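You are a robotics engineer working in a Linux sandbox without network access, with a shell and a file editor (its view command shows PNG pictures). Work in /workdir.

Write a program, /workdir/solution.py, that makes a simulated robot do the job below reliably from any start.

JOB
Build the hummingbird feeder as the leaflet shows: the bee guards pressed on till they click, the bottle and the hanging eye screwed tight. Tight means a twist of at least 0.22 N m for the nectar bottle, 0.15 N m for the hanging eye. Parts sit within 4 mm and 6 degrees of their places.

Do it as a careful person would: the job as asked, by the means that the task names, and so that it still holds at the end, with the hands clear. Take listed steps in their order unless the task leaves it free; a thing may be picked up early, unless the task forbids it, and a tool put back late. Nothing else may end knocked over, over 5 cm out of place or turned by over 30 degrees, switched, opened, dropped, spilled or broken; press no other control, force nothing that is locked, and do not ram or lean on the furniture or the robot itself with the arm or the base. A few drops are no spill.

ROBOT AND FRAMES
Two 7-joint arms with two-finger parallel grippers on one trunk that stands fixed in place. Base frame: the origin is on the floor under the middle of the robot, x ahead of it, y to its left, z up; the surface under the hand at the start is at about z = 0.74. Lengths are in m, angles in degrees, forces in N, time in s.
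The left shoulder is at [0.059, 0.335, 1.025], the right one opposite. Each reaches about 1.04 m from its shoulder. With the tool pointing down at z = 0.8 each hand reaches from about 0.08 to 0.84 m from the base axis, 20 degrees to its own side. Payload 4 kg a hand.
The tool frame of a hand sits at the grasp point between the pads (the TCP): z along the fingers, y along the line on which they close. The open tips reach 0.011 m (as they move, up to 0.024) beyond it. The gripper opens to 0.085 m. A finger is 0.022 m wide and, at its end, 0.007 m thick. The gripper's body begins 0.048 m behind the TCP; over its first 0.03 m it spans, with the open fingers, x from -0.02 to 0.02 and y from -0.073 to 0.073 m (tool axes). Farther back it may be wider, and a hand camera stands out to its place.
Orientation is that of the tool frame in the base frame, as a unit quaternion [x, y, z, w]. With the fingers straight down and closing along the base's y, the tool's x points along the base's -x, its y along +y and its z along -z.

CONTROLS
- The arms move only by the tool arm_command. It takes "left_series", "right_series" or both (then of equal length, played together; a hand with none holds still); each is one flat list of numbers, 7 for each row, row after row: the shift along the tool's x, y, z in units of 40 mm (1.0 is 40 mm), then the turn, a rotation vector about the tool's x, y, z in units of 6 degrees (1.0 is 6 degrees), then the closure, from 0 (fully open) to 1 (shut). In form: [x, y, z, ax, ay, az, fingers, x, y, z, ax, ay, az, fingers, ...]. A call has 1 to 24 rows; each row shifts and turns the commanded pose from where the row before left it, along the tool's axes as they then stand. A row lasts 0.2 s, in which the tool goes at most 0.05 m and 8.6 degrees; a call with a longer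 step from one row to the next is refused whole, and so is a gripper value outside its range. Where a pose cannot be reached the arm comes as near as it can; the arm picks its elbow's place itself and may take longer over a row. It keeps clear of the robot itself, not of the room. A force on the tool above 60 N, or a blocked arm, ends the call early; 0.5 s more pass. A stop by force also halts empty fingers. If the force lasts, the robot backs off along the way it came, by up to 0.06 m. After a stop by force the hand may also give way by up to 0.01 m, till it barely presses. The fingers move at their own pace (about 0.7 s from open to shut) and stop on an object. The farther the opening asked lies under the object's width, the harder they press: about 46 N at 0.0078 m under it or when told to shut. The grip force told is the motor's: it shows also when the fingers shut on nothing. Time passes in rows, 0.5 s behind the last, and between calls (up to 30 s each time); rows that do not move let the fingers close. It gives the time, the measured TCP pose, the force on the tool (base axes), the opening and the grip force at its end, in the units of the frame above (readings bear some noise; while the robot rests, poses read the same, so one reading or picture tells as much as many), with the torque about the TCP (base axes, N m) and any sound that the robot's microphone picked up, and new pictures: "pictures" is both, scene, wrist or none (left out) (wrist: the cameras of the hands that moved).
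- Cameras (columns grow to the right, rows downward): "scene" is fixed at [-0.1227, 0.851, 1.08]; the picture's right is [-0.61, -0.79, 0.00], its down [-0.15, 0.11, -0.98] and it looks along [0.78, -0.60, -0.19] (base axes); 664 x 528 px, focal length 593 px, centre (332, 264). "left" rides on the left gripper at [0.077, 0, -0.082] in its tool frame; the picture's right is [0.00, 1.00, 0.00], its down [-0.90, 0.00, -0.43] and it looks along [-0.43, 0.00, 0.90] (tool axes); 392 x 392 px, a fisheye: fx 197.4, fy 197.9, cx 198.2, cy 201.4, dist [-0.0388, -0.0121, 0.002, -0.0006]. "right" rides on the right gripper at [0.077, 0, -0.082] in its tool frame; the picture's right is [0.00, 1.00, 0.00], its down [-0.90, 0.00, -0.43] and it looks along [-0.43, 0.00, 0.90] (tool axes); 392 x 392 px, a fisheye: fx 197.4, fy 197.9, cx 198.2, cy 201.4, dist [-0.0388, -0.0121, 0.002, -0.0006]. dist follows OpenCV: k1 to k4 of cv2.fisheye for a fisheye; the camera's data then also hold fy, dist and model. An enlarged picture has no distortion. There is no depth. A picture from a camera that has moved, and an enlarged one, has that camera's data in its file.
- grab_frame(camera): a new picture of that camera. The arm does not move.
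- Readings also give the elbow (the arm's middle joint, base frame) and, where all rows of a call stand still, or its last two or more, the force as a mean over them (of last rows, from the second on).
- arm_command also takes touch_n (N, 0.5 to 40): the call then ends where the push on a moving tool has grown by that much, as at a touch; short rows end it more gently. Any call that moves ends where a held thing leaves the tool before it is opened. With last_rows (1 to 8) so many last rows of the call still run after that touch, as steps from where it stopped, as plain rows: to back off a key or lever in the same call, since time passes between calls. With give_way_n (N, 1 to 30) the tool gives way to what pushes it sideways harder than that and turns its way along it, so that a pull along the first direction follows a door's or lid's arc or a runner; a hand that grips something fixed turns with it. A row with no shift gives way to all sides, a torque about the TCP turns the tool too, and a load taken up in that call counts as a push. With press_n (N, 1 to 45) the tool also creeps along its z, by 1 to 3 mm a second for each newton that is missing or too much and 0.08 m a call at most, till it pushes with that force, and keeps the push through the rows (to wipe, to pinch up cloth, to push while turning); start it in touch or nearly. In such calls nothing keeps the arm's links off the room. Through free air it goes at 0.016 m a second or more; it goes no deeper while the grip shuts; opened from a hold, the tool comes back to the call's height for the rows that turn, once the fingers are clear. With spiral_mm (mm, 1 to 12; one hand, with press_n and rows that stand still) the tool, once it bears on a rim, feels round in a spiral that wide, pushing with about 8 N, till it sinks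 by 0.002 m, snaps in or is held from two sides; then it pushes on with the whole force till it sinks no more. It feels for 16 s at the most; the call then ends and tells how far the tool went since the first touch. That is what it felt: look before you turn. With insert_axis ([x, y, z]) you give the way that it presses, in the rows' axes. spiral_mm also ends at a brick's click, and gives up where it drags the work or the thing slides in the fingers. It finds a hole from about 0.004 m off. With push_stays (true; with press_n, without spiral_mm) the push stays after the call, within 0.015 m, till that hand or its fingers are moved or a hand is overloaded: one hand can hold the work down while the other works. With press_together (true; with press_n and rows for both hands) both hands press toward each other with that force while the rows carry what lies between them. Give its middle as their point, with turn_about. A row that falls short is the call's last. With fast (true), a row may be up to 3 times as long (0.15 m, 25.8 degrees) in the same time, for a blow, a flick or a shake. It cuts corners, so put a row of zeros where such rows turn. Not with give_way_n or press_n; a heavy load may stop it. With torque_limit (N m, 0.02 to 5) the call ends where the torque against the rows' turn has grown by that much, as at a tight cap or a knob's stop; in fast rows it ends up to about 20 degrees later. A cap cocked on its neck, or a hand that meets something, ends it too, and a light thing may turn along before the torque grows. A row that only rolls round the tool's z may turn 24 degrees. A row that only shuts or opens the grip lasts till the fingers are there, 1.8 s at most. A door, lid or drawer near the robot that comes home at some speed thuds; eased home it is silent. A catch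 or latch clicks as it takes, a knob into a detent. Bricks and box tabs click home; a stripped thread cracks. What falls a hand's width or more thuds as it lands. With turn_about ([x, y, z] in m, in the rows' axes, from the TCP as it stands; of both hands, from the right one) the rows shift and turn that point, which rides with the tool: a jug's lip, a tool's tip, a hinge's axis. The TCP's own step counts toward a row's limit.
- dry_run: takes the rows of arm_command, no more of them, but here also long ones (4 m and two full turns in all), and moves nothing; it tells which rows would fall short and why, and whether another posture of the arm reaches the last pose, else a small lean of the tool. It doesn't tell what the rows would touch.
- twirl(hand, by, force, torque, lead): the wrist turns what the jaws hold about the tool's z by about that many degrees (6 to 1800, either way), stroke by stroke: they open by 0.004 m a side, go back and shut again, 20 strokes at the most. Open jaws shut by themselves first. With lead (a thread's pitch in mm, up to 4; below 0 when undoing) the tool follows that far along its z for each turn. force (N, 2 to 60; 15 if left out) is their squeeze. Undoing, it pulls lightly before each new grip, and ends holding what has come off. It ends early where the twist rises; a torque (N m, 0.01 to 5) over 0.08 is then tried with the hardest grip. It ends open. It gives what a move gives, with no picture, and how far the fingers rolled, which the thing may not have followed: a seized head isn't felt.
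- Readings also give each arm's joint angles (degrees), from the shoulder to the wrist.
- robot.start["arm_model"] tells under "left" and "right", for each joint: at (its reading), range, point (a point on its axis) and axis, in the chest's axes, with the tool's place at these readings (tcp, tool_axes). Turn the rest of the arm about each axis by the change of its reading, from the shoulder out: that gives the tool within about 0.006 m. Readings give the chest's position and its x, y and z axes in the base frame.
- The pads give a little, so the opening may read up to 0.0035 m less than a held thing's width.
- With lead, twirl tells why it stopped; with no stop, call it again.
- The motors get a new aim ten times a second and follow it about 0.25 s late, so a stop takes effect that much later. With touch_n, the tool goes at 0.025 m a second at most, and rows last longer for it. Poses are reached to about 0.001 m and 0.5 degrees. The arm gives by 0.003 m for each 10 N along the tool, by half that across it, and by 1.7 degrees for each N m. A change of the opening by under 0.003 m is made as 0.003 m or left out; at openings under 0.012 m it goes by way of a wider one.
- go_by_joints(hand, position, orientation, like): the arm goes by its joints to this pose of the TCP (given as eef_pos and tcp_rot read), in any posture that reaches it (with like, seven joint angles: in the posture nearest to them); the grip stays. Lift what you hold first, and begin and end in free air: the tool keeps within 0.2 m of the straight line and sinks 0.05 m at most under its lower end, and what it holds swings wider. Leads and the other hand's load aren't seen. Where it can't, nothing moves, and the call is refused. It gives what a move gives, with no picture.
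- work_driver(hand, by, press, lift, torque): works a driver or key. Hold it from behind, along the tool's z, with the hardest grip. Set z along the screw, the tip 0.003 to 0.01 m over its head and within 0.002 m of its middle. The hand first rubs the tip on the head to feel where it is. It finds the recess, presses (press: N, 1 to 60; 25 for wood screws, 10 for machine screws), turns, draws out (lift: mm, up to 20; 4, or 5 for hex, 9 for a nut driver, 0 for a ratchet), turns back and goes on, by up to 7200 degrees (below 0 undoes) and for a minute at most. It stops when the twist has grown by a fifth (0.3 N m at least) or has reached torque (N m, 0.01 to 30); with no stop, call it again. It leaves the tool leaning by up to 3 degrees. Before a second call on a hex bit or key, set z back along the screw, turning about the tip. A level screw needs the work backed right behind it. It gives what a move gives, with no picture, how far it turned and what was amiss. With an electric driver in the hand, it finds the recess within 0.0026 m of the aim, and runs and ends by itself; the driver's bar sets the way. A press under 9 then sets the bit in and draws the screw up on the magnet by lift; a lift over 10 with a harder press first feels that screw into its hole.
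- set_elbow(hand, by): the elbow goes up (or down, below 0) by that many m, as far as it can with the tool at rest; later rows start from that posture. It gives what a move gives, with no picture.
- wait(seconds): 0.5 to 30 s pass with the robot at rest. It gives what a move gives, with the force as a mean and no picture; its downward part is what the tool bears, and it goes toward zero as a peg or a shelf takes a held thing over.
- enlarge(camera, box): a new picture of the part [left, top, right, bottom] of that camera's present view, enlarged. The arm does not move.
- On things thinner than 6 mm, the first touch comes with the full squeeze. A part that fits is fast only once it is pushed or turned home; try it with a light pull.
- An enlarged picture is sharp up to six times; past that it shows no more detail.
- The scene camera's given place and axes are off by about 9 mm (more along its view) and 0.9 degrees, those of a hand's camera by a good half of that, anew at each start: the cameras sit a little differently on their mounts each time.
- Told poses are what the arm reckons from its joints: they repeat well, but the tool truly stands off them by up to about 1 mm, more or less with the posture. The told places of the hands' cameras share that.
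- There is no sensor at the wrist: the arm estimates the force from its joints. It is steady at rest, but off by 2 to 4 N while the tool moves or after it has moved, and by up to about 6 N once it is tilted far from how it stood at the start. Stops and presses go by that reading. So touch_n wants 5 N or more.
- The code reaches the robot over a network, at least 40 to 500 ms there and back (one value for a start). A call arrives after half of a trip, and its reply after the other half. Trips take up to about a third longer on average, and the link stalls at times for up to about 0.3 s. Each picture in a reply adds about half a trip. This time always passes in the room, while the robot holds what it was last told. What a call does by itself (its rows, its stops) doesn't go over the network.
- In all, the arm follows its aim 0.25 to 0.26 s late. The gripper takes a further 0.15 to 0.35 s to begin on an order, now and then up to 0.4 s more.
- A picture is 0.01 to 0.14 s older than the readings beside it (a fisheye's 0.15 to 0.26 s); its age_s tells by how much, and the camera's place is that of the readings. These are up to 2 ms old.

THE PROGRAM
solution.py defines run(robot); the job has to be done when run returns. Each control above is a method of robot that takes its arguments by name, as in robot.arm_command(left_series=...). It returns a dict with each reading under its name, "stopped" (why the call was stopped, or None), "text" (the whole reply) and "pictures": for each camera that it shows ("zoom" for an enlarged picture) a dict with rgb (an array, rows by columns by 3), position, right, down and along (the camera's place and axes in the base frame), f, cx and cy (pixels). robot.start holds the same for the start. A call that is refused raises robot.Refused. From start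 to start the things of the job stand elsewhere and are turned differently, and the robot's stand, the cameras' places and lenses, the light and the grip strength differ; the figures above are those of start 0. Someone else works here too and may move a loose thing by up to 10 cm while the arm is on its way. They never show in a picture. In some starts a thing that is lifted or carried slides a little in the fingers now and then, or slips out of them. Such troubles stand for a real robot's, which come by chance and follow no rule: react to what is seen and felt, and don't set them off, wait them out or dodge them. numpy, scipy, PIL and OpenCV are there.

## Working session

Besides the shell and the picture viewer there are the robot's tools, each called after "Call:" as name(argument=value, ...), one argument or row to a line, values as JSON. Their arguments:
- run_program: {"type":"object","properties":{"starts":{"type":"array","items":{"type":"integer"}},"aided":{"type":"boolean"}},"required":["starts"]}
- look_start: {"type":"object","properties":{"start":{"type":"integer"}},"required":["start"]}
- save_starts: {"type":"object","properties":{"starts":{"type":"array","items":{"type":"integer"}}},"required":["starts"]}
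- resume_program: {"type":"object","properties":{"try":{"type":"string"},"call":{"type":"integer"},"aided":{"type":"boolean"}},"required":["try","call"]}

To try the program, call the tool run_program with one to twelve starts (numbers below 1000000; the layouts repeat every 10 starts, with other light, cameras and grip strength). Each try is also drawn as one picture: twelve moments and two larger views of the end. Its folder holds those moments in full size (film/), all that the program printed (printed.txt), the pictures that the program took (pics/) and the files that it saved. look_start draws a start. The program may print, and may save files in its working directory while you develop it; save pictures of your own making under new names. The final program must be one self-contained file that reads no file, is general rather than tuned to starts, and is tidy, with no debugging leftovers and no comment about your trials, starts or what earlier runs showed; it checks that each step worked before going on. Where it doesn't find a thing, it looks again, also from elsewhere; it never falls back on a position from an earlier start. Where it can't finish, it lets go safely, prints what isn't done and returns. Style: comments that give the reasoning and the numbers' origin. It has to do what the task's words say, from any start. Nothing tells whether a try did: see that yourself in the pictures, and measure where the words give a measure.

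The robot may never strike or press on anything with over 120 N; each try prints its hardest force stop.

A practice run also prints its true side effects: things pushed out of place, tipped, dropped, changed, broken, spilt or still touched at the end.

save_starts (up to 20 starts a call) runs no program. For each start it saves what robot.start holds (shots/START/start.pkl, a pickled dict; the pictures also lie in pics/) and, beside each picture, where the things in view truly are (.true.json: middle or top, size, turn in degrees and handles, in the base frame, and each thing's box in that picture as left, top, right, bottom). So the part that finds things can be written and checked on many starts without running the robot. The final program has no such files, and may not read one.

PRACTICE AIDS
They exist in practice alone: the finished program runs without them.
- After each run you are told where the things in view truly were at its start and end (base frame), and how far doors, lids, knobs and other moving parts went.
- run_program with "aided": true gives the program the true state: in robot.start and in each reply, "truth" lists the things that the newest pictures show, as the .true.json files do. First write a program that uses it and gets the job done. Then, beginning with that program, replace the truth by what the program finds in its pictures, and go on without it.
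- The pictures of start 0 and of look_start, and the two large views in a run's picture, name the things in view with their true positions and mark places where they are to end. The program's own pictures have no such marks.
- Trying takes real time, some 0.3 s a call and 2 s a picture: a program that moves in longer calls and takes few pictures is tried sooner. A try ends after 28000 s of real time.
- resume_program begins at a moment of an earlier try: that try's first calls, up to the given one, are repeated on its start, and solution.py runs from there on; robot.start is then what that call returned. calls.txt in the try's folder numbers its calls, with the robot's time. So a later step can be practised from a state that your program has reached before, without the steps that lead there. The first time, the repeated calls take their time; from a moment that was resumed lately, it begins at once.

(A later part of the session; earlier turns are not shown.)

View /tmp/m1.png

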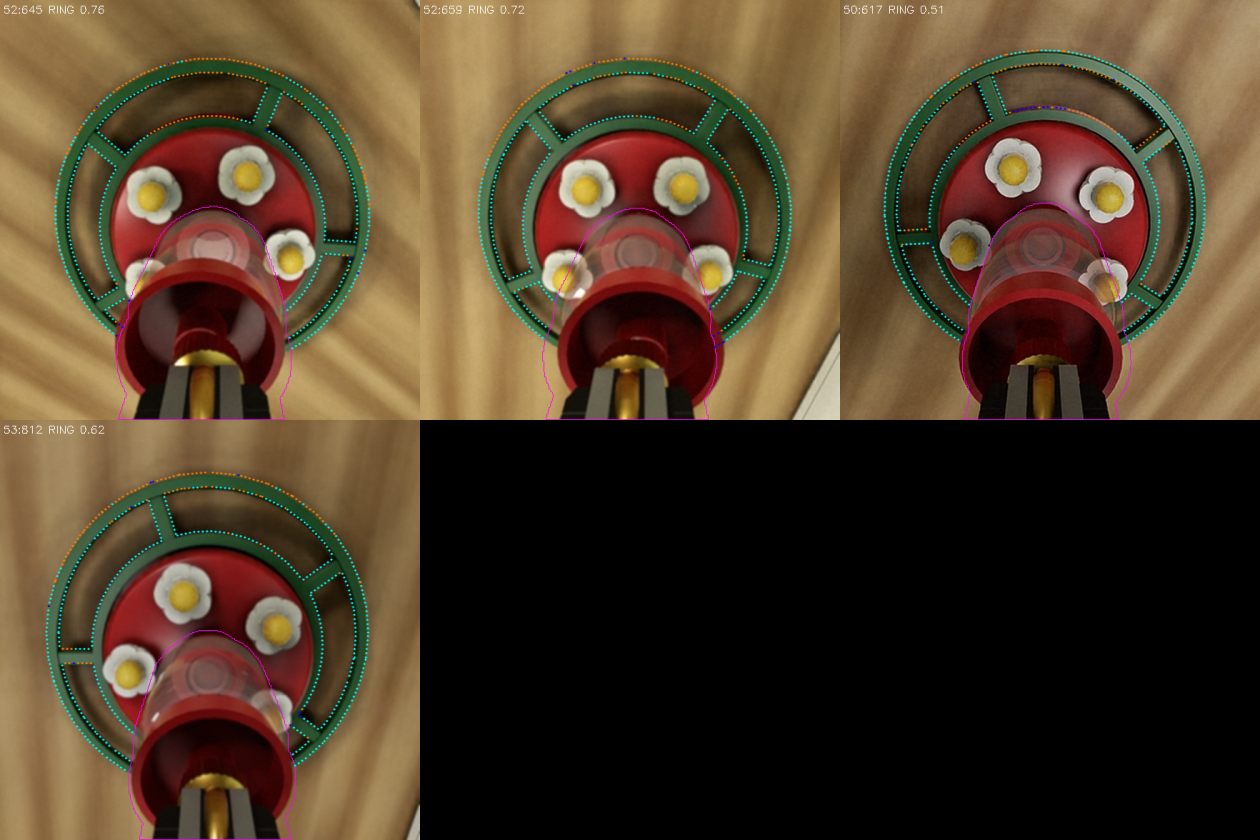

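```bash
cd /workdir; export OMP_NUM_THREADS=1 OPENBLAS_NUM_THREADS=1; cat dev/tight.py; for s in 50 53; do grep -E "fit_bottle.*(tighten|screw_on>let_go|hold_feeder>close>grip)" runs/012_start$s/log.txt | sed -e 's/step>fit_bottle>screw_on>//' -e 's/ q=[-0-9,]*//' | cut -c1-190; done; for s in 50 52; do grep -E "fit_eye.*(tighten|screw_on>let_go|hold_feeder>close>grip)" runs/012_start$s/log.txt | sed -e 's/step>fit_eye>screw_on>//' -e 's/ q=[-0-9,]*//' | cut -c1-190; done
```

```text
import re,sys,glob,numpy as np
for d in sorted(glob.glob(f'runs/{sys.argv[1]}_start*')):
    L=open(d+'/log.txt').read().split('\n');cur=None
    def g(l,k): return np.array([float(x) for x in re.search(r' '+k+r'=([-0-9.,]+)',l).group(1).split(',')])
    for l in L:
        if 'hold_feeder>close>grip' in l and ' r ' in l and 'oF=' in l:
            rp,rF,rT=g(l,'p')/1e3,g(l,'F'),g(l,'T');l0=(g(l,'oF'),g(l,'oT'));cur=[];kind='eye' if 'fit_eye' in l else 'bot'
        elif cur is not None and 'tighten' in l and '>roll' in l and 'regrip' not in l:
            p=g(l,'p')/1e3;dF=g(l,'oF')-rF;h=-(g(l,'oT')-rT)[2]-np.cross(rp-p,dF)[2]
            cur.append((g(l,'yaw')[0],g(l,'T')[2],h,np.hypot(*(g(l,'F')-l0[0])[:2]),g(l,'F')[2],p[2]*1e3))
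        elif cur and 'let_go>grip' in l:
            a=np.array(cur);print(d[-2:],kind,'Tz0',l0[1][2],'after',g(l,'T')[2],'deg',round(((a[0,0]-a[-1,0])%360)),'dz %.1f'%(a[-1,5]-a[0,5]),'Fz %.0f'%a[-1,4])
            print('   T ',' '.join(f'{x*100:3.0f}' for x in a[:,1]));print('   H ',' '.join(f'{x*100:3.0f}' for x in a[:,2]))
            if kind=='bot':print('   F ',' '.join(f'{x:3.0f}' for x in a[:,3]))
            cur=None
#487 [664] hold_feeder>close>grip r n=1 p=690.7,201.9,804.9 yaw=82 tilt=70.2 F=3.1,-3.2,-0.2 T=-0.27,-0.18,-0.14 w=15.1 gf=42 | oF=-1.9,0.2,4.6 oT=-0.02,-0.05,0.12 ow=58.0  
#488 [665] tighten>roll l n=1 p=699.0,260.5,886.3 yaw=71 tilt=0.1 F=0.5,0.6,5.1 T=-0.19,0.25,0.36 w=58.0 gf=42 | oF=0.0,-3.6,-0.2 oT=-0.08,-0.16,-0.09 ow=15.1  
#489 [666] tighten>roll l n=1 p=699.6,260.0,886.3 yaw=67 tilt=0.2 F=4.1,-0.4,4.9 T=-0.05,0.39,0.29 w=58.0 gf=42 | oF=-4.0,-4.5,0.5 oT=-0.04,-0.13,-0.16 ow=15.1  
#490 [667] tighten>roll l n=1 p=700.7,259.8,886.5 yaw=61 tilt=0.2 F=5.5,-0.8,4.7 T=0.04,0.19,0.50 w=58.0 gf=42 | oF=-5.3,-4.5,0.5 oT=0.05,-0.12,0.00 ow=15.1  
#491 [668] tighten>roll l n=1 p=700.6,259.9,886.7 yaw=60 tilt=0.3 F=6.4,-0.9,3.7 T=-0.22,0.26,0.51 w=58.0 gf=42 | oF=-6.2,-4.9,1.4 oT=-0.07,-0.11,-0.01 ow=15.1  
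#492 [669] tighten>roll l n=1 p=701.4,259.6,886.5 yaw=58 tilt=0.2 F=6.6,-1.0,3.7 T=0.03,0.17,0.50 w=58.0 gf=42 | oF=-7.0,-4.4,2.4 oT=-0.20,-0.08,-0.06 ow=15.1  
#493 [670] tighten>roll l n=1 p=702.2,259.6,886.6 yaw=56 tilt=0.2 F=6.8,-1.4,3.1 T=-0.04,0.25,0.66 w=58.0 gf=42 | oF=-6.7,-3.9,2.2 oT=-0.17,-0.05,0.05 ow=15.1  
#494 [671] tighten>roll l n=1 p=702.4,259.1,886.7 yaw=54 tilt=0.4 F=8.6,-1.7,3.1 T=-0.19,0.11,0.54 w=58.0 gf=42 | oF=-7.8,-4.3,2.8 oT=-0.19,-0.06,0.06 ow=15.1  
#495 [672] let_go>relax l n=1 p=703.3,259.4,887.1 yaw=54 tilt=0.8 F=4.1,-0.8,-1.5 T=-0.14,0.04,0.47 w=58.0 gf=42 | oF=-5.2,-2.3,2.7 oT=-0.22,-0.15,-0.02 ow=15.1  
#496 [674] let_go>grip l n=1 p=702.9,259.2,887.3 yaw=54 tilt=0.8 F=0.4,0.6,0.0 T=-0.14,0.24,0.11 w=71.7 gf=0 | oF=2.6,-2.6,0.7 oT=-0.20,0.01,0.13 ow=15.1  
#497 [675] let_go>glide l n=2 p=702.1,259.1,926.1 yaw=54 tilt=0.6 F=1.2,0.7,-0.2 T=-0.32,0.50,0.19 w=71.7 gf=0 | oF=3.3,-3.2,0.9 oT=-0.10,0.01,0.16 ow=15.1  
#498 [676] let_go>relax r n=1 p=689.0,202.8,804.9 yaw=82 tilt=69.9 F=3.3,-3.1,1.0 T=-0.11,0.00,0.14 w=15.1 gf=42  
#499 [678] let_go>grip r n=1 p=688.6,203.0,804.5 yaw=83 tilt=69.5 F=2.2,-2.2,-0.2 T=-0.20,-0.09,0.08 w=28.0 gf=0  
#500 [679] let_go>glide r n=2 p=683.4,165.3,818.3 yaw=83 tilt=69.5 F=2.5,-2.7,-0.2 T=-0.23,-0.08,0.30 w=28.0 gf=0  
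#516 [737] hold_feeder>close>grip r n=1 p=666.1,176.6,805.8 yaw=51 tilt=70.0 F=-1.1,1.9,-3.1 T=0.11,-0.34,-0.19 w=15.2 gf=43 | oF=-1.7,1.6,6.6 oT=-0.15,-0.07,0.03 ow=58.0  
#517 [738] tighten>roll l n=1 p=701.6,220.2,895.3 yaw=-8 tilt=0.2 F=-0.3,-0.4,5.0 T=-0.09,-0.26,0.19 w=58.0 gf=43 | oF=-3.7,2.3,-3.8 oT=0.25,-0.36,-0.21 ow=15.2  
#518 [739] tighten>roll l n=1 p=702.3,219.6,895.4 yaw=-13 tilt=0.4 F=1.6,-2.6,3.8 T=0.01,-0.11,0.20 w=58.0 gf=42 | oF=-5.0,3.1,-2.7 oT=0.23,-0.27,-0.09 ow=15.2  
#519 [740] tighten>roll l n=1 p=702.5,218.9,895.4 yaw=-18 tilt=0.4 F=2.0,-2.3,3.5 T=-0.11,-0.37,0.40 w=58.0 gf=43 | oF=-6.7,3.6,-1.9 oT=0.30,-0.20,-0.01 ow=15.2  
#520 [741] tighten>roll l n=1 p=702.8,218.0,895.6 yaw=-22 tilt=0.5 F=2.3,-3.3,4.1 T=-0.17,-0.42,0.52 w=58.0 gf=42 | oF=-8.0,5.0,-2.5 oT=0.32,-0.28,-0.04 ow=15.2  
#521 [742] tighten>roll l n=1 p=702.7,217.6,895.8 yaw=-24 tilt=0.7 F=3.2,-3.7,4.0 T=-0.32,-0.33,0.57 w=58.0 gf=43 | oF=-8.5,5.2,-2.4 oT=0.36,-0.31,-0.01 ow=15.2  
#522 [742] tighten>roll l n=1 p=703.2,216.9,895.8 yaw=-27 tilt=0.7 F=3.0,-5.5,4.6 T=-0.22,-0.25,0.54 w=58.0 gf=43 | oF=-8.6,6.0,-2.8 oT=0.39,-0.32,-0.02 ow=15.2  
#523 [744] tighten>roll l n=1 p=703.5,216.2,895.9 yaw=-29 tilt=0.8 F=3.1,-5.6,4.8 T=-0.31,-0.35,0.56 w=58.0 gf=42 | oF=-8.4,6.7,-2.9 oT=0.41,-0.33,0.03 ow=15.2  
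#524 [744] tighten>roll l n=1 p=703.3,215.7,896.1 yaw=-30 tilt=0.8 F=4.1,-6.1,4.1 T=-0.40,-0.38,0.72 w=58.0 gf=43 | oF=-9.1,6.7,-1.2 oT=0.29,-0.20,0.07 ow=15.2  
#525 [745] tighten>roll l n=1 p=703.3,215.4,896.3 yaw=-32 tilt=1.0 F=4.6,-6.2,5.3 T=-0.42,-0.27,0.62 w=58.0 gf=42 | oF=-8.9,7.3,-1.2 oT=0.29,-0.23,0.07 ow=15.2  
#526 [746] tighten>roll l n=1 p=703.6,215.3,896.5 yaw=-34 tilt=0.9 F=4.2,-6.7,5.0 T=-0.48,-0.48,0.67 w=58.0 gf=43 | oF=-8.8,9.5,-0.5 oT=0.18,-0.18,-0.02 ow=15.2  
#527 [747] tighten>roll l n=1 p=703.4,214.7,896.7 yaw=-36 tilt=1.0 F=3.3,-7.5,5.1 T=-0.44,-0.37,0.64 w=58.0 gf=43 | oF=-9.1,9.4,-0.1 oT=0.19,-0.19,0.02 ow=15.2  
#528 [748] tighten>roll l n=1 p=703.3,214.4,897.0 yaw=-38 tilt=1.1 F=4.0,-8.2,6.6 T=-0.36,-0.43,0.50 w=58.0 gf=43 | oF=-8.2,11.3,-0.1 oT=0.14,-0.14,0.04 ow=15.2  
#529 [749] let_go>relax l n=1 p=705.0,211.8,898.6 yaw=-38 tilt=1.7 F=3.8,-2.4,-0.4 T=-0.18,-0.49,0.11 w=58.0 gf=42 | oF=-6.5,6.2,-1.4 oT=0.30,-0.38,0.00 ow=15.2  
#530 [751] let_go>grip l n=1 p=704.7,211.6,898.5 yaw=-38 tilt=1.8 F=-0.8,0.8,0.5 T=-0.02,-0.17,-0.12 w=71.6 gf=0 | oF=-0.4,0.4,-4.8 oT=0.47,-0.34,-0.17 ow=15.2  
#531 [752] let_go>glide l n=2 p=703.3,214.4,940.1 yaw=-38 tilt=1.1 F=-0.9,1.0,0.6 T=-0.17,-0.16,-0.07 w=71.6 gf=0 | oF=-1.8,0.7,-5.0 oT=0.49,-0.37,-0.23 ow=15.2  
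#532 [753] let_go>relax r n=1 p=666.1,176.6,805.5 yaw=50 tilt=69.9 F=-2.0,1.0,-5.1 T=0.50,-0.38,-0.22 w=15.2 gf=43  
#533 [754] let_go>grip r n=1 p=666.5,176.5,805.9 yaw=50 tilt=69.9 F=-1.3,1.5,-5.2 T=0.43,-0.45,-0.25 w=28.0 gf=0  
#534 [756] let_go>glide r n=2 p=642.0,147.7,819.6 yaw=50 tilt=69.9 F=0.2,2.1,-4.3 T=0.35,-0.28,-0.21 w=28.0 gf=0  
#552 [782] draw_near>hold_feeder>close>grip l n=1 p=714.0,200.4,832.8 yaw=24 tilt=79.7 F=-0.1,1.0,1.8 T=0.00,0.21,-0.30 w=57.2 gf=43  
#579 [826] hold_feeder>close>grip r n=1 p=677.0,150.7,805.3 yaw=62 tilt=69.7 F=-4.0,3.8,-1.6 T=0.11,-0.14,-0.31 w=15.2 gf=42 | oF=-0.5,1.1,3.9 oT=-0.07,-0.28,-0.10 ow=58.0  
#580 [826] tighten>roll l n=1 p=705.9,201.4,885.5 yaw=17 tilt=0.6 F=2.3,-1.8,4.2 T=-0.04,-0.22,0.29 w=58.0 gf=43 | oF=-5.6,3.6,-1.5 oT=0.24,-0.14,-0.19 ow=15.2  
#581 [827] tighten>roll l n=1 p=707.1,200.7,885.4 yaw=13 tilt=0.7 F=4.7,-1.4,3.5 T=-0.20,-0.26,0.35 w=58.0 gf=43 | oF=-7.7,4.8,-2.7 oT=0.40,-0.18,-0.21 ow=15.2  
#582 [828] tighten>roll l n=1 p=707.2,200.6,885.9 yaw=8 tilt=0.9 F=4.6,-2.6,2.0 T=-0.17,-0.46,0.47 w=58.0 gf=43 | oF=-9.3,4.9,-0.7 oT=0.30,-0.08,-0.03 ow=15.2  
#583 [829] tighten>roll l n=1 p=707.4,199.2,886.3 yaw=3 tilt=1.1 F=7.1,-3.5,4.2 T=-0.15,-0.48,0.36 w=58.0 gf=43 | oF=-10.0,6.5,-1.9 oT=0.49,-0.15,0.05 ow=15.2  
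#584 [830] tighten>roll l n=1 p=708.3,198.2,886.7 yaw=-2 tilt=1.3 F=6.9,-5.7,3.4 T=-0.35,-0.31,0.61 w=58.0 gf=43 | oF=-11.3,6.7,-0.8 oT=0.38,-0.13,0.07 ow=15.2  
#585 [831] tighten>roll l n=1 p=708.3,197.0,887.3 yaw=-7 tilt=1.6 F=7.0,-6.2,2.2 T=-0.39,-0.56,0.68 w=58.0 gf=42 | oF=-13.0,7.5,-0.5 oT=0.42,-0.13,0.03 ow=15.2  
#586 [832] tighten>roll l n=1 p=708.0,196.4,887.6 yaw=-9 tilt=1.5 F=7.5,-7.5,4.0 T=-0.51,-0.36,0.85 w=58.0 gf=42 | oF=-13.8,7.7,-0.1 oT=0.41,-0.16,0.02 ow=15.2  
#587 [834] tighten>roll l n=1 p=708.4,195.6,887.6 yaw=-11 tilt=1.4 F=8.0,-8.2,3.3 T=-0.42,-0.42,0.72 w=58.0 gf=43 | oF=-13.2,8.5,-0.1 oT=0.47,-0.16,0.03 ow=15.2  
#588 [834] tighten>roll l n=1 p=708.2,195.3,888.2 yaw=-13 tilt=1.5 F=8.0,-9.1,3.1 T=-0.31,-0.47,0.67 w=58.0 gf=43 | oF=-13.0,9.2,0.5 oT=0.33,-0.11,0.08 ow=15.2  
#589 [836] tighten>roll l n=1 p=708.2,194.8,888.3 yaw=-15 tilt=1.6 F=7.4,-9.4,4.8 T=-0.45,-0.35,0.74 w=58.0 gf=42 | oF=-13.1,9.6,0.8 oT=0.32,-0.11,0.10 ow=15.2  
#590 [836] tighten>roll l n=1 p=708.4,194.2,888.7 yaw=-17 tilt=1.8 F=9.5,-8.7,4.9 T=-0.56,-0.42,0.75 w=58.0 gf=43 | oF=-14.3,10.4,1.5 oT=0.28,-0.15,0.01 ow=15.2  
#591 [837] tighten>roll l n=1 p=708.2,193.8,888.9 yaw=-19 tilt=1.7 F=8.4,-9.5,5.8 T=-0.47,-0.17,0.72 w=58.0 gf=43 | oF=-14.7,10.0,1.7 oT=0.31,-0.17,0.02 ow=15.2  
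#592 [838] tighten>roll l n=1 p=707.9,193.4,889.2 yaw=-21 tilt=1.7 F=8.6,-9.4,6.3 T=-0.61,-0.08,0.71 w=58.0 gf=43 | oF=-15.4,10.8,0.8 oT=0.36,-0.21,-0.05 ow=15.2  
#593 [840] tighten>roll l n=1 p=708.2,193.1,889.4 yaw=-23 tilt=1.7 F=7.6,-10.6,5.7 T=-0.51,-0.39,0.80 w=58.0 gf=42 | oF=-14.2,11.6,0.3 oT=0.44,-0.21,0.06 ow=15.2  
#594 [840] tighten>roll l n=1 p=708.4,192.2,889.6 yaw=-25 tilt=1.6 F=8.6,-11.8,6.3 T=-0.43,-0.29,0.82 w=58.0 gf=43 | oF=-14.8,13.4,0.7 oT=0.45,-0.21,-0.06 ow=15.2  
#595 [841] let_go>relax l n=1 p=712.3,187.4,890.6 yaw=-25 tilt=2.6 F=5.8,-3.4,-2.6 T=-0.11,-0.68,0.38 w=58.0 gf=42 | oF=-10.7,7.7,2.1 oT=0.12,-0.18,-0.04 ow=15.2  
#596 [843] let_go>grip l n=1 p=712.2,187.4,891.0 yaw=-25 tilt=2.5 F=-1.6,1.4,-0.6 T=-0.09,-0.28,-0.09 w=71.6 gf=0 | oF=-0.5,0.1,-5.2 oT=0.36,-0.10,-0.21 ow=15.2  
#597 [844] let_go>glide l n=2 p=709.4,192.0,930.8 yaw=-25 tilt=2.0 F=-1.6,0.5,0.3 T=-0.08,-0.29,-0.04 w=71.6 gf=0 | oF=0.0,2.2,-5.5 oT=0.24,-0.05,-0.21 ow=15.2  
#598 [845] let_go>relax r n=1 p=679.2,148.9,804.9 yaw=62 tilt=69.8 F=-0.4,2.0,-5.2 T=0.26,-0.03,-0.20 w=15.2 gf=43  
#599 [846] let_go>grip r n=1 p=679.2,148.9,805.1 yaw=63 tilt=69.3 F=-2.0,0.9,-2.5 T=0.15,-0.14,-0.45 w=28.0 gf=0  
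#600 [848] let_go>glide r n=2 p=661.9,116.0,818.8 yaw=63 tilt=69.3 F=-0.2,1.4,-3.3 T=0.24,-0.09,-0.14 w=28.0 gf=0  
#623 [893] draw_near>hold_feeder>close>grip l n=1 p=725.1,174.9,834.2 yaw=11 tilt=79.7 F=-1.1,0.9,2.4 T=0.20,0.29,-0.38 w=57.6 gf=42  
#644 [925] hold_feeder>close>grip r n=1 p=669.5,131.1,805.0 yaw=63 tilt=70.1 F=-3.2,3.1,-4.4 T=0.39,-0.24,-0.25 w=15.2 gf=42 | oF=-1.6,-0.4,4.5 oT=-0.09,-0.25,-0.09 ow=58.0  
#645 [926] tighten>roll l n=1 p=700.2,181.4,885.3 yaw=-1 tilt=0.5 F=2.3,-1.8,4.4 T=0.06,-0.16,0.40 w=58.0 gf=43 | oF=-5.8,2.8,-3.2 oT=0.36,-0.18,-0.20 ow=15.2  
#646 [927] tighten>roll l n=1 p=701.1,180.8,885.7 yaw=-6 tilt=0.5 F=2.9,-2.0,3.2 T=-0.24,-0.33,0.47 w=58.0 gf=43 | oF=-7.2,4.3,-1.6 oT=0.17,-0.11,-0.19 ow=15.2  
#647 [928] tighten>roll l n=1 p=701.7,180.0,885.6 yaw=-10 tilt=0.7 F=5.7,-3.4,3.3 T=-0.11,-0.27,0.46 w=58.0 gf=43 | oF=-9.2,5.3,-1.9 oT=0.34,-0.19,-0.18 ow=15.2  
#648 [929] tighten>roll l n=1 p=702.0,179.5,885.9 yaw=-13 tilt=0.8 F=5.8,-3.1,3.7 T=-0.13,-0.25,0.53 w=58.0 gf=43 | oF=-9.9,5.3,-1.6 oT=0.35,-0.20,-0.18 ow=15.2  
#649 [930] tighten>roll l n=1 p=702.5,178.8,886.0 yaw=-14 tilt=1.0 F=6.1,-3.4,4.3 T=-0.47,-0.15,0.56 w=58.0 gf=43 | oF=-9.9,5.7,-1.5 oT=0.35,-0.21,-0.16 ow=15.2  
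#650 [931] tighten>roll l n=1 p=702.8,178.4,886.3 yaw=-17 tilt=1.0 F=5.5,-4.3,3.7 T=-0.45,-0.43,0.57 w=58.0 gf=42 | oF=-9.7,5.8,-2.4 oT=0.61,-0.26,-0.08 ow=15.2  
#651 [932] tighten>roll l n=1 p=702.6,178.0,886.5 yaw=-18 tilt=1.2 F=6.1,-4.3,3.2 T=-0.61,-0.46,0.65 w=58.0 gf=43 | oF=-10.9,5.7,-1.3 oT=0.52,-0.21,-0.09 ow=15.2  
#652 [933] tighten>roll l n=1 p=702.9,177.4,886.5 yaw=-20 tilt=1.3 F=6.0,-5.3,3.1 T=-0.52,-0.55,0.74 w=58.0 gf=43 | oF=-11.6,6.0,-0.8 oT=0.48,-0.21,-0.12 ow=15.2  
#653 [934] tighten>roll l n=1 p=702.8,177.5,887.0 yaw=-22 tilt=1.5 F=6.8,-7.0,2.7 T=-0.36,-0.60,0.70 w=58.0 gf=42 | oF=-11.6,7.1,0.0 oT=0.42,-0.22,-0.12 ow=15.2  
#654 [935] tighten>roll l n=1 p=703.1,176.9,887.0 yaw=-24 tilt=1.2 F=6.4,-8.6,4.2 T=-0.10,-0.61,0.74 w=58.0 gf=43 | oF=-11.4,7.5,0.1 oT=0.39,-0.16,-0.01 ow=15.2  
#655 [936] tighten>roll l n=1 p=702.6,176.4,887.3 yaw=-26 tilt=1.5 F=7.1,-8.6,3.1 T=-0.22,-0.44,0.76 w=58.0 gf=43 | oF=-11.8,7.4,0.9 oT=0.37,-0.13,0.09 ow=15.2  
#656 [937] tighten>roll l n=1 p=702.8,176.1,887.6 yaw=-28 tilt=1.4 F=6.4,-7.8,4.7 T=-0.51,-0.44,0.68 w=58.0 gf=43 | oF=-10.7,8.4,1.1 oT=0.36,-0.10,0.18 ow=15.2  
#657 [938] tighten>roll l n=1 p=702.8,175.7,887.9 yaw=-30 tilt=1.7 F=7.5,-7.6,4.9 T=-0.49,-0.38,0.73 w=58.0 gf=42 | oF=-12.4,8.8,0.8 oT=0.43,-0.22,0.02 ow=15.2  
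#658 [939] tighten>roll l n=1 p=703.0,174.9,888.1 yaw=-32 tilt=1.6 F=7.7,-7.9,4.0 T=-0.36,-0.17,0.81 w=58.0 gf=43 | oF=-12.9,8.6,1.3 oT=0.45,-0.18,0.05 ow=15.2  
#659 [940] tighten>roll l n=1 p=703.0,174.0,888.1 yaw=-34 tilt=1.4 F=6.9,-9.4,5.0 T=-0.51,-0.40,0.91 w=58.0 gf=43 | oF=-12.9,9.4,0.8 oT=0.46,-0.19,0.05 ow=15.2  
#660 [941] let_go>relax l n=1 p=705.9,171.3,889.2 yaw=-34 tilt=2.4 F=6.3,-3.5,-1.9 T=-0.27,-0.61,0.44 w=58.0 gf=43 | oF=-9.5,8.2,1.6 oT=0.26,-0.15,-0.04 ow=15.2  
#661 [943] let_go>grip l n=1 p=705.8,171.6,889.6 yaw=-34 tilt=2.4 F=-1.3,0.9,0.0 T=-0.02,-0.17,-0.08 w=71.6 gf=0 | oF=-1.3,1.5,-5.1 oT=0.38,-0.18,-0.33 ow=15.2  
#662 [944] let_go>glide l n=2 p=702.7,174.8,929.3 yaw=-34 tilt=1.7 F=-1.3,0.7,-0.3 T=0.05,-0.18,0.03 w=71.6 gf=0 | oF=-1.6,1.8,-4.7 oT=0.34,-0.10,-0.31 ow=15.2  
#663 [945] let_go>relax r n=1 p=670.3,130.3,804.5 yaw=62 tilt=70.1 F=-1.3,1.9,-4.5 T=0.34,-0.10,-0.31 w=15.2 gf=43  
#664 [946] let_go>grip r n=1 p=670.3,130.4,804.5 yaw=64 tilt=70.2 F=-1.3,2.0,-3.0 T=0.20,-0.13,-0.31 w=28.0 gf=0  
#665 [948] let_go>glide r n=2 p=652.2,96.8,818.2 yaw=64 tilt=70.2 F=-0.9,1.8,-4.6 T=0.27,-0.18,-0.20 w=28.0 gf=0  
#646 [930] hold_feeder>close>grip r n=1 p=707.4,256.1,834.3 yaw=41 tilt=79.8 F=2.9,-3.8,-1.6 T=-0.15,-0.40,0.01 w=57.1 gf=42 | oF=0.0,0.6,6.9 oT=-0.08,0.41,0.18 ow=5.9  
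#647 [931] tighten>roll l n=1 p=711.1,261.9,950.2 yaw=85 tilt=-0.2 F=0.3,1.5,7.0 T=-0.05,0.31,0.37 w=5.9 gf=41 | oF=3.0,-4.0,-1.6 oT=-0.30,-0.21,-0.08 ow=57.1  
#648 [932] tighten>roll l n=1 p=711.0,262.0,950.2 yaw=84 tilt=-0.2 F=0.4,1.3,6.8 T=-0.01,0.14,0.47 w=5.9 gf=41 | oF=3.3,-3.7,-1.6 oT=-0.33,-0.20,-0.17 ow=57.1  
#649 [932] tighten>roll l n=1 p=710.8,262.3,950.2 yaw=83 tilt=-0.1 F=0.9,1.9,7.3 T=-0.17,0.27,0.53 w=5.9 gf=41 | oF=3.3,-4.5,-1.6 oT=-0.17,-0.39,-0.18 ow=57.1  
#650 [934] tighten>roll l n=1 p=710.8,262.5,950.2 yaw=82 tilt=-0.1 F=0.8,1.7,7.2 T=-0.13,0.29,0.47 w=5.9 gf=41 | oF=3.4,-3.7,-1.6 oT=-0.23,-0.33,-0.18 ow=57.1  
#651 [934] tighten>roll l n=1 p=710.6,262.7,950.2 yaw=82 tilt=-0.1 F=0.8,2.0,7.2 T=-0.26,0.40,0.44 w=5.9 gf=41 | oF=3.3,-4.3,-1.6 oT=-0.20,-0.35,-0.16 ow=57.1  
#652 [936] tighten>roll l n=1 p=710.7,262.8,950.2 yaw=81 tilt=-0.1 F=-2.1,3.4,7.3 T=-0.27,0.31,0.19 w=5.9 gf=41 | oF=3.3,-4.7,-1.6 oT=-0.17,-0.23,0.06 ow=57.1  
#653 [937] tighten>roll l n=1 p=710.8,262.9,950.2 yaw=80 tilt=-0.1 F=-0.9,2.7,7.8 T=-0.30,0.46,0.49 w=5.9 gf=42 | oF=3.8,-3.8,-1.6 oT=-0.04,-0.42,-0.16 ow=57.1  
#654 [938] tighten>roll l n=1 p=710.8,262.9,950.2 yaw=79 tilt=-0.1 F=-0.5,2.2,7.7 T=-0.26,0.41,0.46 w=5.9 gf=41 | oF=3.6,-3.7,-1.6 oT=-0.11,-0.42,-0.27 ow=57.1  
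#655 [938] tighten>roll l n=1 p=710.8,262.9,950.2 yaw=78 tilt=-0.1 F=-0.5,2.3,7.3 T=-0.25,0.30,0.48 w=5.9 gf=41 | oF=3.9,-4.2,-1.7 oT=-0.17,-0.31,-0.10 ow=57.1  
#656 [940] tighten>roll l n=1 p=710.8,262.9,950.2 yaw=78 tilt=0.0 F=-0.6,2.2,7.0 T=-0.03,0.27,0.39 w=5.9 gf=41 | oF=3.8,-3.5,-1.6 oT=-0.38,-0.10,-0.02 ow=57.1  
#657 [940] tighten>roll l n=1 p=710.8,262.9,950.2 yaw=77 tilt=0.0 F=-0.4,2.3,7.5 T=-0.35,0.33,0.42 w=5.9 gf=41 | oF=4.3,-3.6,-1.6 oT=-0.01,-0.35,0.12 ow=57.1  
#658 [941] tighten>roll l n=1 p=710.8,262.9,950.2 yaw=76 tilt=0.0 F=-0.4,1.7,6.9 T=-0.01,0.24,0.58 w=5.9 gf=41 | oF=3.4,-3.8,-1.7 oT=-0.36,-0.16,-0.39 ow=57.1  
#659 [942] tighten>roll l n=1 p=710.9,262.9,950.2 yaw=75 tilt=0.0 F=-0.6,1.8,7.7 T=-0.20,0.30,0.56 w=5.9 gf=41 | oF=4.0,-3.4,-1.7 oT=-0.01,-0.40,-0.22 ow=57.1  
#660 [943] tighten>roll l n=1 p=710.9,262.9,950.2 yaw=74 tilt=0.0 F=0.1,2.2,7.8 T=-0.34,0.41,0.60 w=5.9 gf=41 | oF=4.0,-3.7,-1.7 oT=0.05,-0.42,-0.17 ow=57.1  
#661 [944] tighten>roll l n=1 p=710.9,262.9,950.2 yaw=74 tilt=0.0 F=-0.1,2.0,6.9 T=0.02,0.27,0.53 w=5.9 gf=41 | oF=4.0,-3.4,-1.7 oT=-0.40,-0.08,-0.08 ow=57.1  
#662 [945] tighten>roll l n=1 p=710.9,263.0,950.1 yaw=74 tilt=0.0 F=-0.3,1.8,6.9 T=-0.12,0.35,0.59 w=5.9 gf=41 | oF=4.1,-3.4,-1.7 oT=-0.26,-0.19,-0.15 ow=57.1  
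#663 [946] tighten>roll l n=1 p=710.9,262.9,950.1 yaw=73 tilt=0.0 F=0.0,2.1,7.2 T=-0.17,0.53,0.58 w=5.9 gf=41 | oF=3.8,-3.3,-1.7 oT=-0.11,-0.37,-0.30 ow=57.1  
#664 [947] let_go>relax l n=1 p=710.5,263.6,950.3 yaw=74 tilt=0.0 F=0.9,0.3,3.5 T=-0.04,0.46,0.50 w=5.9 gf=41 | oF=4.2,-2.8,-0.9 oT=-0.24,-0.29,-0.14 ow=57.1  
#665 [948] let_go>grip l n=1 p=710.9,263.3,948.0 yaw=73 tilt=0.1 F=-0.4,1.0,0.5 T=-0.17,0.06,0.18 w=42.0 gf=0 | oF=0.6,-1.0,-0.4 oT=-0.27,-0.07,0.15 ow=57.1  
#666 [950] let_go>glide l n=2 p=710.5,262.5,987.7 yaw=73 tilt=0.1 F=0.7,0.7,0.0 T=-0.23,0.29,0.20 w=42.0 gf=0 | oF=1.8,-1.0,-1.4 oT=-0.19,-0.33,0.19 ow=57.1  
#667 [951] let_go>relax r n=1 p=706.0,258.5,834.3 yaw=41 tilt=79.8 F=1.8,-1.3,-1.5 T=-0.19,-0.33,0.18 w=57.1 gf=41  
#668 [953] let_go>grip r n=1 p=706.0,258.4,834.2 yaw=39 tilt=80.0 F=1.3,0.1,-2.5 T=-0.13,-0.47,0.00 w=78.1 gf=0  
#669 [954] let_go>glide r n=3 p=653.1,210.3,848.1 yaw=39 tilt=79.7 F=2.0,0.2,0.6 T=-0.33,-0.01,-0.02 w=78.1 gf=0  
#663 [1114] hold_feeder>close>grip r n=1 p=711.8,249.3,833.9 yaw=43 tilt=80.1 F=-2.0,-0.2,-0.6 T=-0.23,-0.20,-0.36 w=57.6 gf=40 | oF=2.6,0.7,7.1 oT=0.01,0.51,-0.02 ow=6.0  
#664 [1115] tighten>roll l n=1 p=715.9,253.6,948.8 yaw=95 tilt=-0.2 F=2.4,2.3,7.5 T=-0.08,0.47,0.07 w=6.0 gf=39 | oF=-1.8,-0.1,-0.6 oT=-0.23,-0.21,-0.36 ow=57.6  
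#665 [1116] tighten>roll l n=1 p=715.9,253.7,948.8 yaw=94 tilt=-0.3 F=1.6,2.0,6.9 T=0.01,0.33,0.06 w=6.0 gf=39 | oF=-1.6,0.0,-0.4 oT=-0.28,-0.14,-0.34 ow=57.6  
#666 [1117] tighten>roll l n=1 p=716.0,253.7,948.8 yaw=92 tilt=-0.2 F=0.4,2.7,7.4 T=-0.03,0.03,-0.01 w=6.0 gf=39 | oF=-1.4,-0.4,-0.4 oT=-0.32,-0.12,-0.30 ow=57.6  
#667 [1118] tighten>roll l n=1 p=716.0,253.7,948.8 yaw=91 tilt=-0.2 F=0.1,1.5,7.9 T=0.13,0.07,0.01 w=6.0 gf=39 | oF=-1.5,-0.4,-0.6 oT=-0.24,-0.18,-0.38 ow=57.6  
#668 [1119] tighten>roll l n=1 p=715.8,253.7,948.8 yaw=90 tilt=-0.2 F=2.1,1.5,7.8 T=0.02,0.00,-0.02 w=6.0 gf=39 | oF=-2.0,-0.5,-0.5 oT=-0.23,-0.22,-0.46 ow=57.6  
#669 [1120] tighten>roll l n=1 p=715.9,253.8,948.8 yaw=88 tilt=-0.2 F=3.1,2.3,7.8 T=-0.13,0.15,-0.01 w=6.0 gf=39 | oF=-1.7,-0.2,-0.4 oT=-0.19,-0.36,-0.51 ow=57.6  
#670 [1122] tighten>roll l n=1 p=715.7,253.9,948.8 yaw=86 tilt=-0.1 F=1.8,1.7,7.7 T=-0.05,0.01,0.03 w=6.0 gf=39 | oF=-2.4,-1.0,-0.4 oT=-0.33,-0.17,-0.46 ow=57.6  
#671 [1123] tighten>roll l n=1 p=715.8,253.9,948.7 yaw=85 tilt=-0.1 F=0.3,0.5,8.5 T=0.06,0.04,0.05 w=6.0 gf=39 | oF=-1.9,-0.1,-0.4 oT=-0.21,-0.30,-0.50 ow=57.6  
#672 [1124] tighten>roll l n=1 p=715.8,253.9,948.7 yaw=84 tilt=-0.1 F=0.9,0.7,8.1 T=0.08,0.06,0.05 w=6.0 gf=39 | oF=-2.1,-0.1,-0.6 oT=-0.29,-0.21,-0.52 ow=57.6  
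#673 [1125] tighten>roll l n=1 p=715.8,253.9,948.7 yaw=82 tilt=-0.1 F=2.4,1.7,7.4 T=0.07,-0.03,-0.01 w=6.0 gf=39 | oF=-2.1,-0.2,-0.3 oT=-0.30,-0.19,-0.43 ow=57.6  
#674 [1126] tighten>roll l n=1 p=715.8,253.9,948.7 yaw=81 tilt=-0.1 F=0.8,1.9,8.1 T=0.06,0.08,0.02 w=6.0 gf=39 | oF=-2.3,0.0,-0.4 oT=-0.27,-0.21,-0.52 ow=57.6  
#675 [1127] tighten>roll l n=1 p=715.7,253.9,948.7 yaw=79 tilt=-0.1 F=3.6,1.7,6.9 T=0.09,0.25,0.11 w=6.0 gf=39 | oF=-2.5,-0.1,-0.5 oT=-0.26,-0.23,-0.51 ow=57.6  
#676 [1128] tighten>roll l n=1 p=715.7,253.9,948.7 yaw=78 tilt=-0.1 F=4.4,1.9,7.8 T=-0.12,0.46,0.17 w=6.0 gf=39 | oF=-2.7,-1.4,-0.4 oT=-0.26,-0.25,-0.55 ow=57.6  
#677 [1130] tighten>roll l n=1 p=715.8,254.0,948.7 yaw=76 tilt=-0.1 F=1.7,1.7,6.8 T=-0.12,0.32,0.23 w=6.0 gf=39 | oF=-1.9,-0.3,-0.3 oT=-0.24,-0.18,-0.54 ow=57.6  
#678 [1131] tighten>roll l n=1 p=715.8,254.1,948.7 yaw=75 tilt=-0.1 F=1.4,2.1,6.9 T=-0.15,0.28,0.21 w=6.0 gf=39 | oF=-2.4,-1.1,-0.2 oT=-0.37,-0.09,-0.57 ow=57.6  
#679 [1132] tighten>roll l n=1 p=715.7,254.1,948.7 yaw=73 tilt=0.0 F=2.9,1.6,6.3 T=0.00,0.28,0.18 w=6.0 gf=39 | oF=-2.3,-0.5,-0.4 oT=-0.28,-0.21,-0.61 ow=57.6  
#680 [1133] tighten>roll l n=1 p=715.9,254.2,948.7 yaw=72 tilt=-0.1 F=1.2,1.4,6.6 T=0.00,0.26,0.22 w=6.0 gf=39 | oF=-2.1,-0.4,-0.6 oT=-0.23,-0.25,-0.70 ow=57.6  
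#681 [1134] tighten>roll l n=1 p=715.7,254.2,948.7 yaw=71 tilt=0.0 F=2.1,1.3,7.2 T=0.02,0.25,0.20 w=6.0 gf=39 | oF=-1.6,-0.2,-0.4 oT=-0.17,-0.28,-0.56 ow=57.6  
#682 [1135] tighten>roll l n=1 p=715.9,254.2,948.7 yaw=71 tilt=0.0 F=-0.5,2.0,6.8 T=0.20,0.10,0.15 w=6.0 gf=39 | oF=-2.2,-0.2,-0.3 oT=-0.35,-0.06,-0.55 ow=57.6  
#683 [1136] tighten>roll l n=1 p=715.8,254.1,948.7 yaw=69 tilt=-0.0 F=1.0,2.0,7.5 T=0.15,0.37,0.22 w=6.0 gf=38 | oF=-2.5,-0.8,-0.3 oT=-0.36,-0.09,-0.61 ow=57.6  
#684 [1138] tighten>roll l n=1 p=715.7,254.2,948.7 yaw=68 tilt=0.1 F=3.7,1.3,7.3 T=0.07,0.59,0.26 w=6.0 gf=39 | oF=-2.3,-0.5,-0.4 oT=-0.23,-0.23,-0.60 ow=57.6  
#685 [1139] tighten>roll l n=1 p=715.7,254.2,948.7 yaw=68 tilt=0.1 F=3.7,1.3,6.9 T=0.09,0.57,0.31 w=6.0 gf=38 | oF=-2.8,-0.9,-0.6 oT=-0.22,-0.31,-0.64 ow=57.6  
#686 [1140] tighten>roll l n=1 p=715.7,254.2,948.7 yaw=67 tilt=0.1 F=3.8,0.2,6.7 T=0.26,0.61,0.37 w=6.0 gf=39 | oF=-2.9,-1.8,-0.2 oT=-0.33,-0.18,-0.69 ow=57.6  
#687 [1141] tighten>roll l n=1 p=715.7,254.1,948.7 yaw=67 tilt=0.1 F=3.2,0.8,6.4 T=0.27,0.59,0.29 w=6.4 gf=39 | oF=-2.7,-1.2,-0.6 oT=-0.28,-0.17,-0.68 ow=57.6  
#688 [1142] tighten>roll l n=1 p=715.8,254.1,948.7 yaw=66 tilt=0.1 F=3.1,1.7,7.7 T=0.13,0.49,0.18 w=6.4 gf=39 | oF=-1.6,0.1,-0.7 oT=-0.17,-0.33,-0.48 ow=57.6  
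#689 [1143] tighten>roll l n=1 p=715.8,254.1,948.6 yaw=65 tilt=0.1 F=1.8,1.2,7.7 T=0.19,0.43,0.30 w=6.4 gf=39 | oF=-1.5,-0.1,-0.5 oT=-0.22,-0.23,-0.74 ow=57.6  
#690 [1144] tighten>roll l n=1 p=715.7,254.1,948.6 yaw=64 tilt=0.1 F=2.3,0.9,7.5 T=0.14,0.42,0.33 w=6.4 gf=39 | oF=-2.3,-1.3,-0.6 oT=-0.30,-0.06,-0.62 ow=57.6  
#691 [1146] tighten>roll l n=1 p=715.8,254.2,948.6 yaw=63 tilt=0.2 F=3.1,0.4,7.1 T=0.09,0.33,0.32 w=6.4 gf=39 | oF=-2.6,-1.3,-0.7 oT=-0.16,-0.35,-0.62 ow=57.6  
#692 [1147] tighten>roll l n=1 p=715.7,254.1,948.5 yaw=63 tilt=0.3 F=2.2,1.4,8.0 T=0.12,0.42,0.33 w=6.4 gf=38 | oF=-2.3,-1.1,-0.8 oT=-0.26,-0.24,-0.71 ow=57.6  
#693 [1148] tighten>roll l n=1 p=715.9,254.1,948.5 yaw=63 tilt=0.2 F=0.2,0.5,8.4 T=0.19,0.19,0.24 w=6.0 gf=39 | oF=-1.7,0.0,-0.6 oT=-0.24,-0.33,-0.65 ow=57.6  
#694 [1149] tighten>roll l n=1 p=715.8,254.1,948.5 yaw=62 tilt=0.4 F=3.1,1.8,7.5 T=-0.12,0.21,0.31 w=6.4 gf=39 | oF=-2.4,-0.8,-0.6 oT=-0.07,-0.16,-0.61 ow=57.6  
#695 [1150] tighten>roll l n=1 p=715.8,254.2,948.5 yaw=62 tilt=0.3 F=2.6,2.1,7.2 T=0.24,0.20,0.34 w=6.0 gf=39 | oF=-2.6,-0.9,-0.4 oT=-0.11,-0.24,-0.60 ow=57.6  
#696 [1151] tighten>roll l n=1 p=715.8,254.1,948.5 yaw=61 tilt=0.3 F=2.3,0.9,8.1 T=0.16,0.17,0.38 w=6.4 gf=39 | oF=-2.8,-0.9,-0.6 oT=-0.20,-0.21,-0.75 ow=57.6  
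#697 [1153] tighten>roll l n=1 p=716.0,254.1,948.4 yaw=60 tilt=0.1 F=-0.8,2.1,8.5 T=0.31,0.21,0.34 w=6.4 gf=39 | oF=-1.1,0.7,-0.5 oT=-0.21,-0.21,-0.57 ow=57.6  
#698 [1154] tighten>roll l n=1 p=715.7,254.1,948.4 yaw=60 tilt=0.1 F=2.5,2.8,7.3 T=0.15,0.51,0.32 w=6.4 gf=39 | oF=-3.0,-1.1,-0.2 oT=-0.45,-0.13,-0.57 ow=57.6  
#699 [1155] tighten>roll l n=1 p=715.8,254.2,948.4 yaw=60 tilt=0.2 F=2.8,2.0,7.6 T=0.05,0.46,0.26 w=6.0 gf=39 | oF=-2.2,-0.3,-0.1 oT=-0.32,-0.24,-0.55 ow=57.6  
#700 [1156] tighten>roll l n=1 p=715.8,254.2,948.4 yaw=59 tilt=-0.1 F=2.2,1.4,7.9 T=0.27,0.32,0.41 w=6.4 gf=39 | oF=-1.8,0.1,0.1 oT=-0.52,-0.18,-0.97 ow=57.6  
#701 [1157] tighten>roll l n=1 p=715.7,254.2,948.4 yaw=59 tilt=-0.0 F=3.1,3.0,7.5 T=-0.08,0.47,0.31 w=6.4 gf=39 | oF=-2.6,0.2,0.0 oT=-0.23,-0.16,-0.73 ow=57.6  
#702 [1158] tighten>roll l n=1 p=715.8,254.2,948.4 yaw=58 tilt=-0.0 F=1.4,3.1,7.6 T=-0.17,0.69,0.44 w=6.4 gf=39 | oF=-2.3,0.4,-0.2 oT=-0.10,-0.32,-0.86 ow=57.6  
#703 [1160] tighten>roll l n=1 p=715.7,254.1,948.4 yaw=58 tilt=-0.0 F=4.2,3.1,6.4 T=-0.21,0.65,0.36 w=6.4 gf=39 | oF=-3.1,-0.6,0.1 oT=-0.20,-0.20,-0.65 ow=57.6  
#704 [1161] tighten>roll l n=1 p=715.8,254.2,948.4 yaw=57 tilt=-0.2 F=3.5,1.6,6.6 T=-0.02,0.47,0.42 w=6.4 gf=38 | oF=-2.5,0.0,-0.2 oT=-0.21,-0.08,-0.55 ow=57.6  
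#705 [1162] let_go>relax l n=1 p=715.9,254.6,948.6 yaw=57 tilt=-0.2 F=2.9,0.6,3.4 T=0.05,0.51,0.11 w=6.0 gf=38 | oF=-3.1,0.2,-0.7 oT=0.03,-0.31,-0.63 ow=57.6  
#706 [1164] let_go>grip l n=1 p=715.7,254.6,946.2 yaw=57 tilt=-0.3 F=1.9,0.5,0.4 T=0.06,0.34,-0.27 w=42.0 gf=0 | oF=-2.0,1.2,0.0 oT=-0.22,-0.26,-0.32 ow=57.6  
#707 [1165] let_go>glide l n=2 p=715.9,255.0,987.2 yaw=57 tilt=-0.3 F=1.8,0.2,-0.3 T=0.03,0.49,-0.19 w=42.0 gf=0 | oF=-2.5,1.2,0.0 oT=-0.19,-0.27,-0.30 ow=57.6  
#708 [1166] let_go>relax r n=1 p=712.1,251.0,833.7 yaw=42 tilt=80.2 F=-3.7,1.2,0.3 T=-0.28,-0.30,-0.30 w=57.6 gf=39  
#709 [1168] let_go>grip r n=1 p=712.0,251.0,833.8 yaw=42 tilt=80.2 F=-0.3,2.5,-1.5 T=-0.20,-0.36,-0.13 w=78.0 gf=0  
#710 [1169] let_go>glide r n=3 p=658.6,203.4,845.6 yaw=42 tilt=80.2 F=0.7,2.5,-1.0 T=-0.19,-0.40,0.03 w=78.0 gf=0  
```

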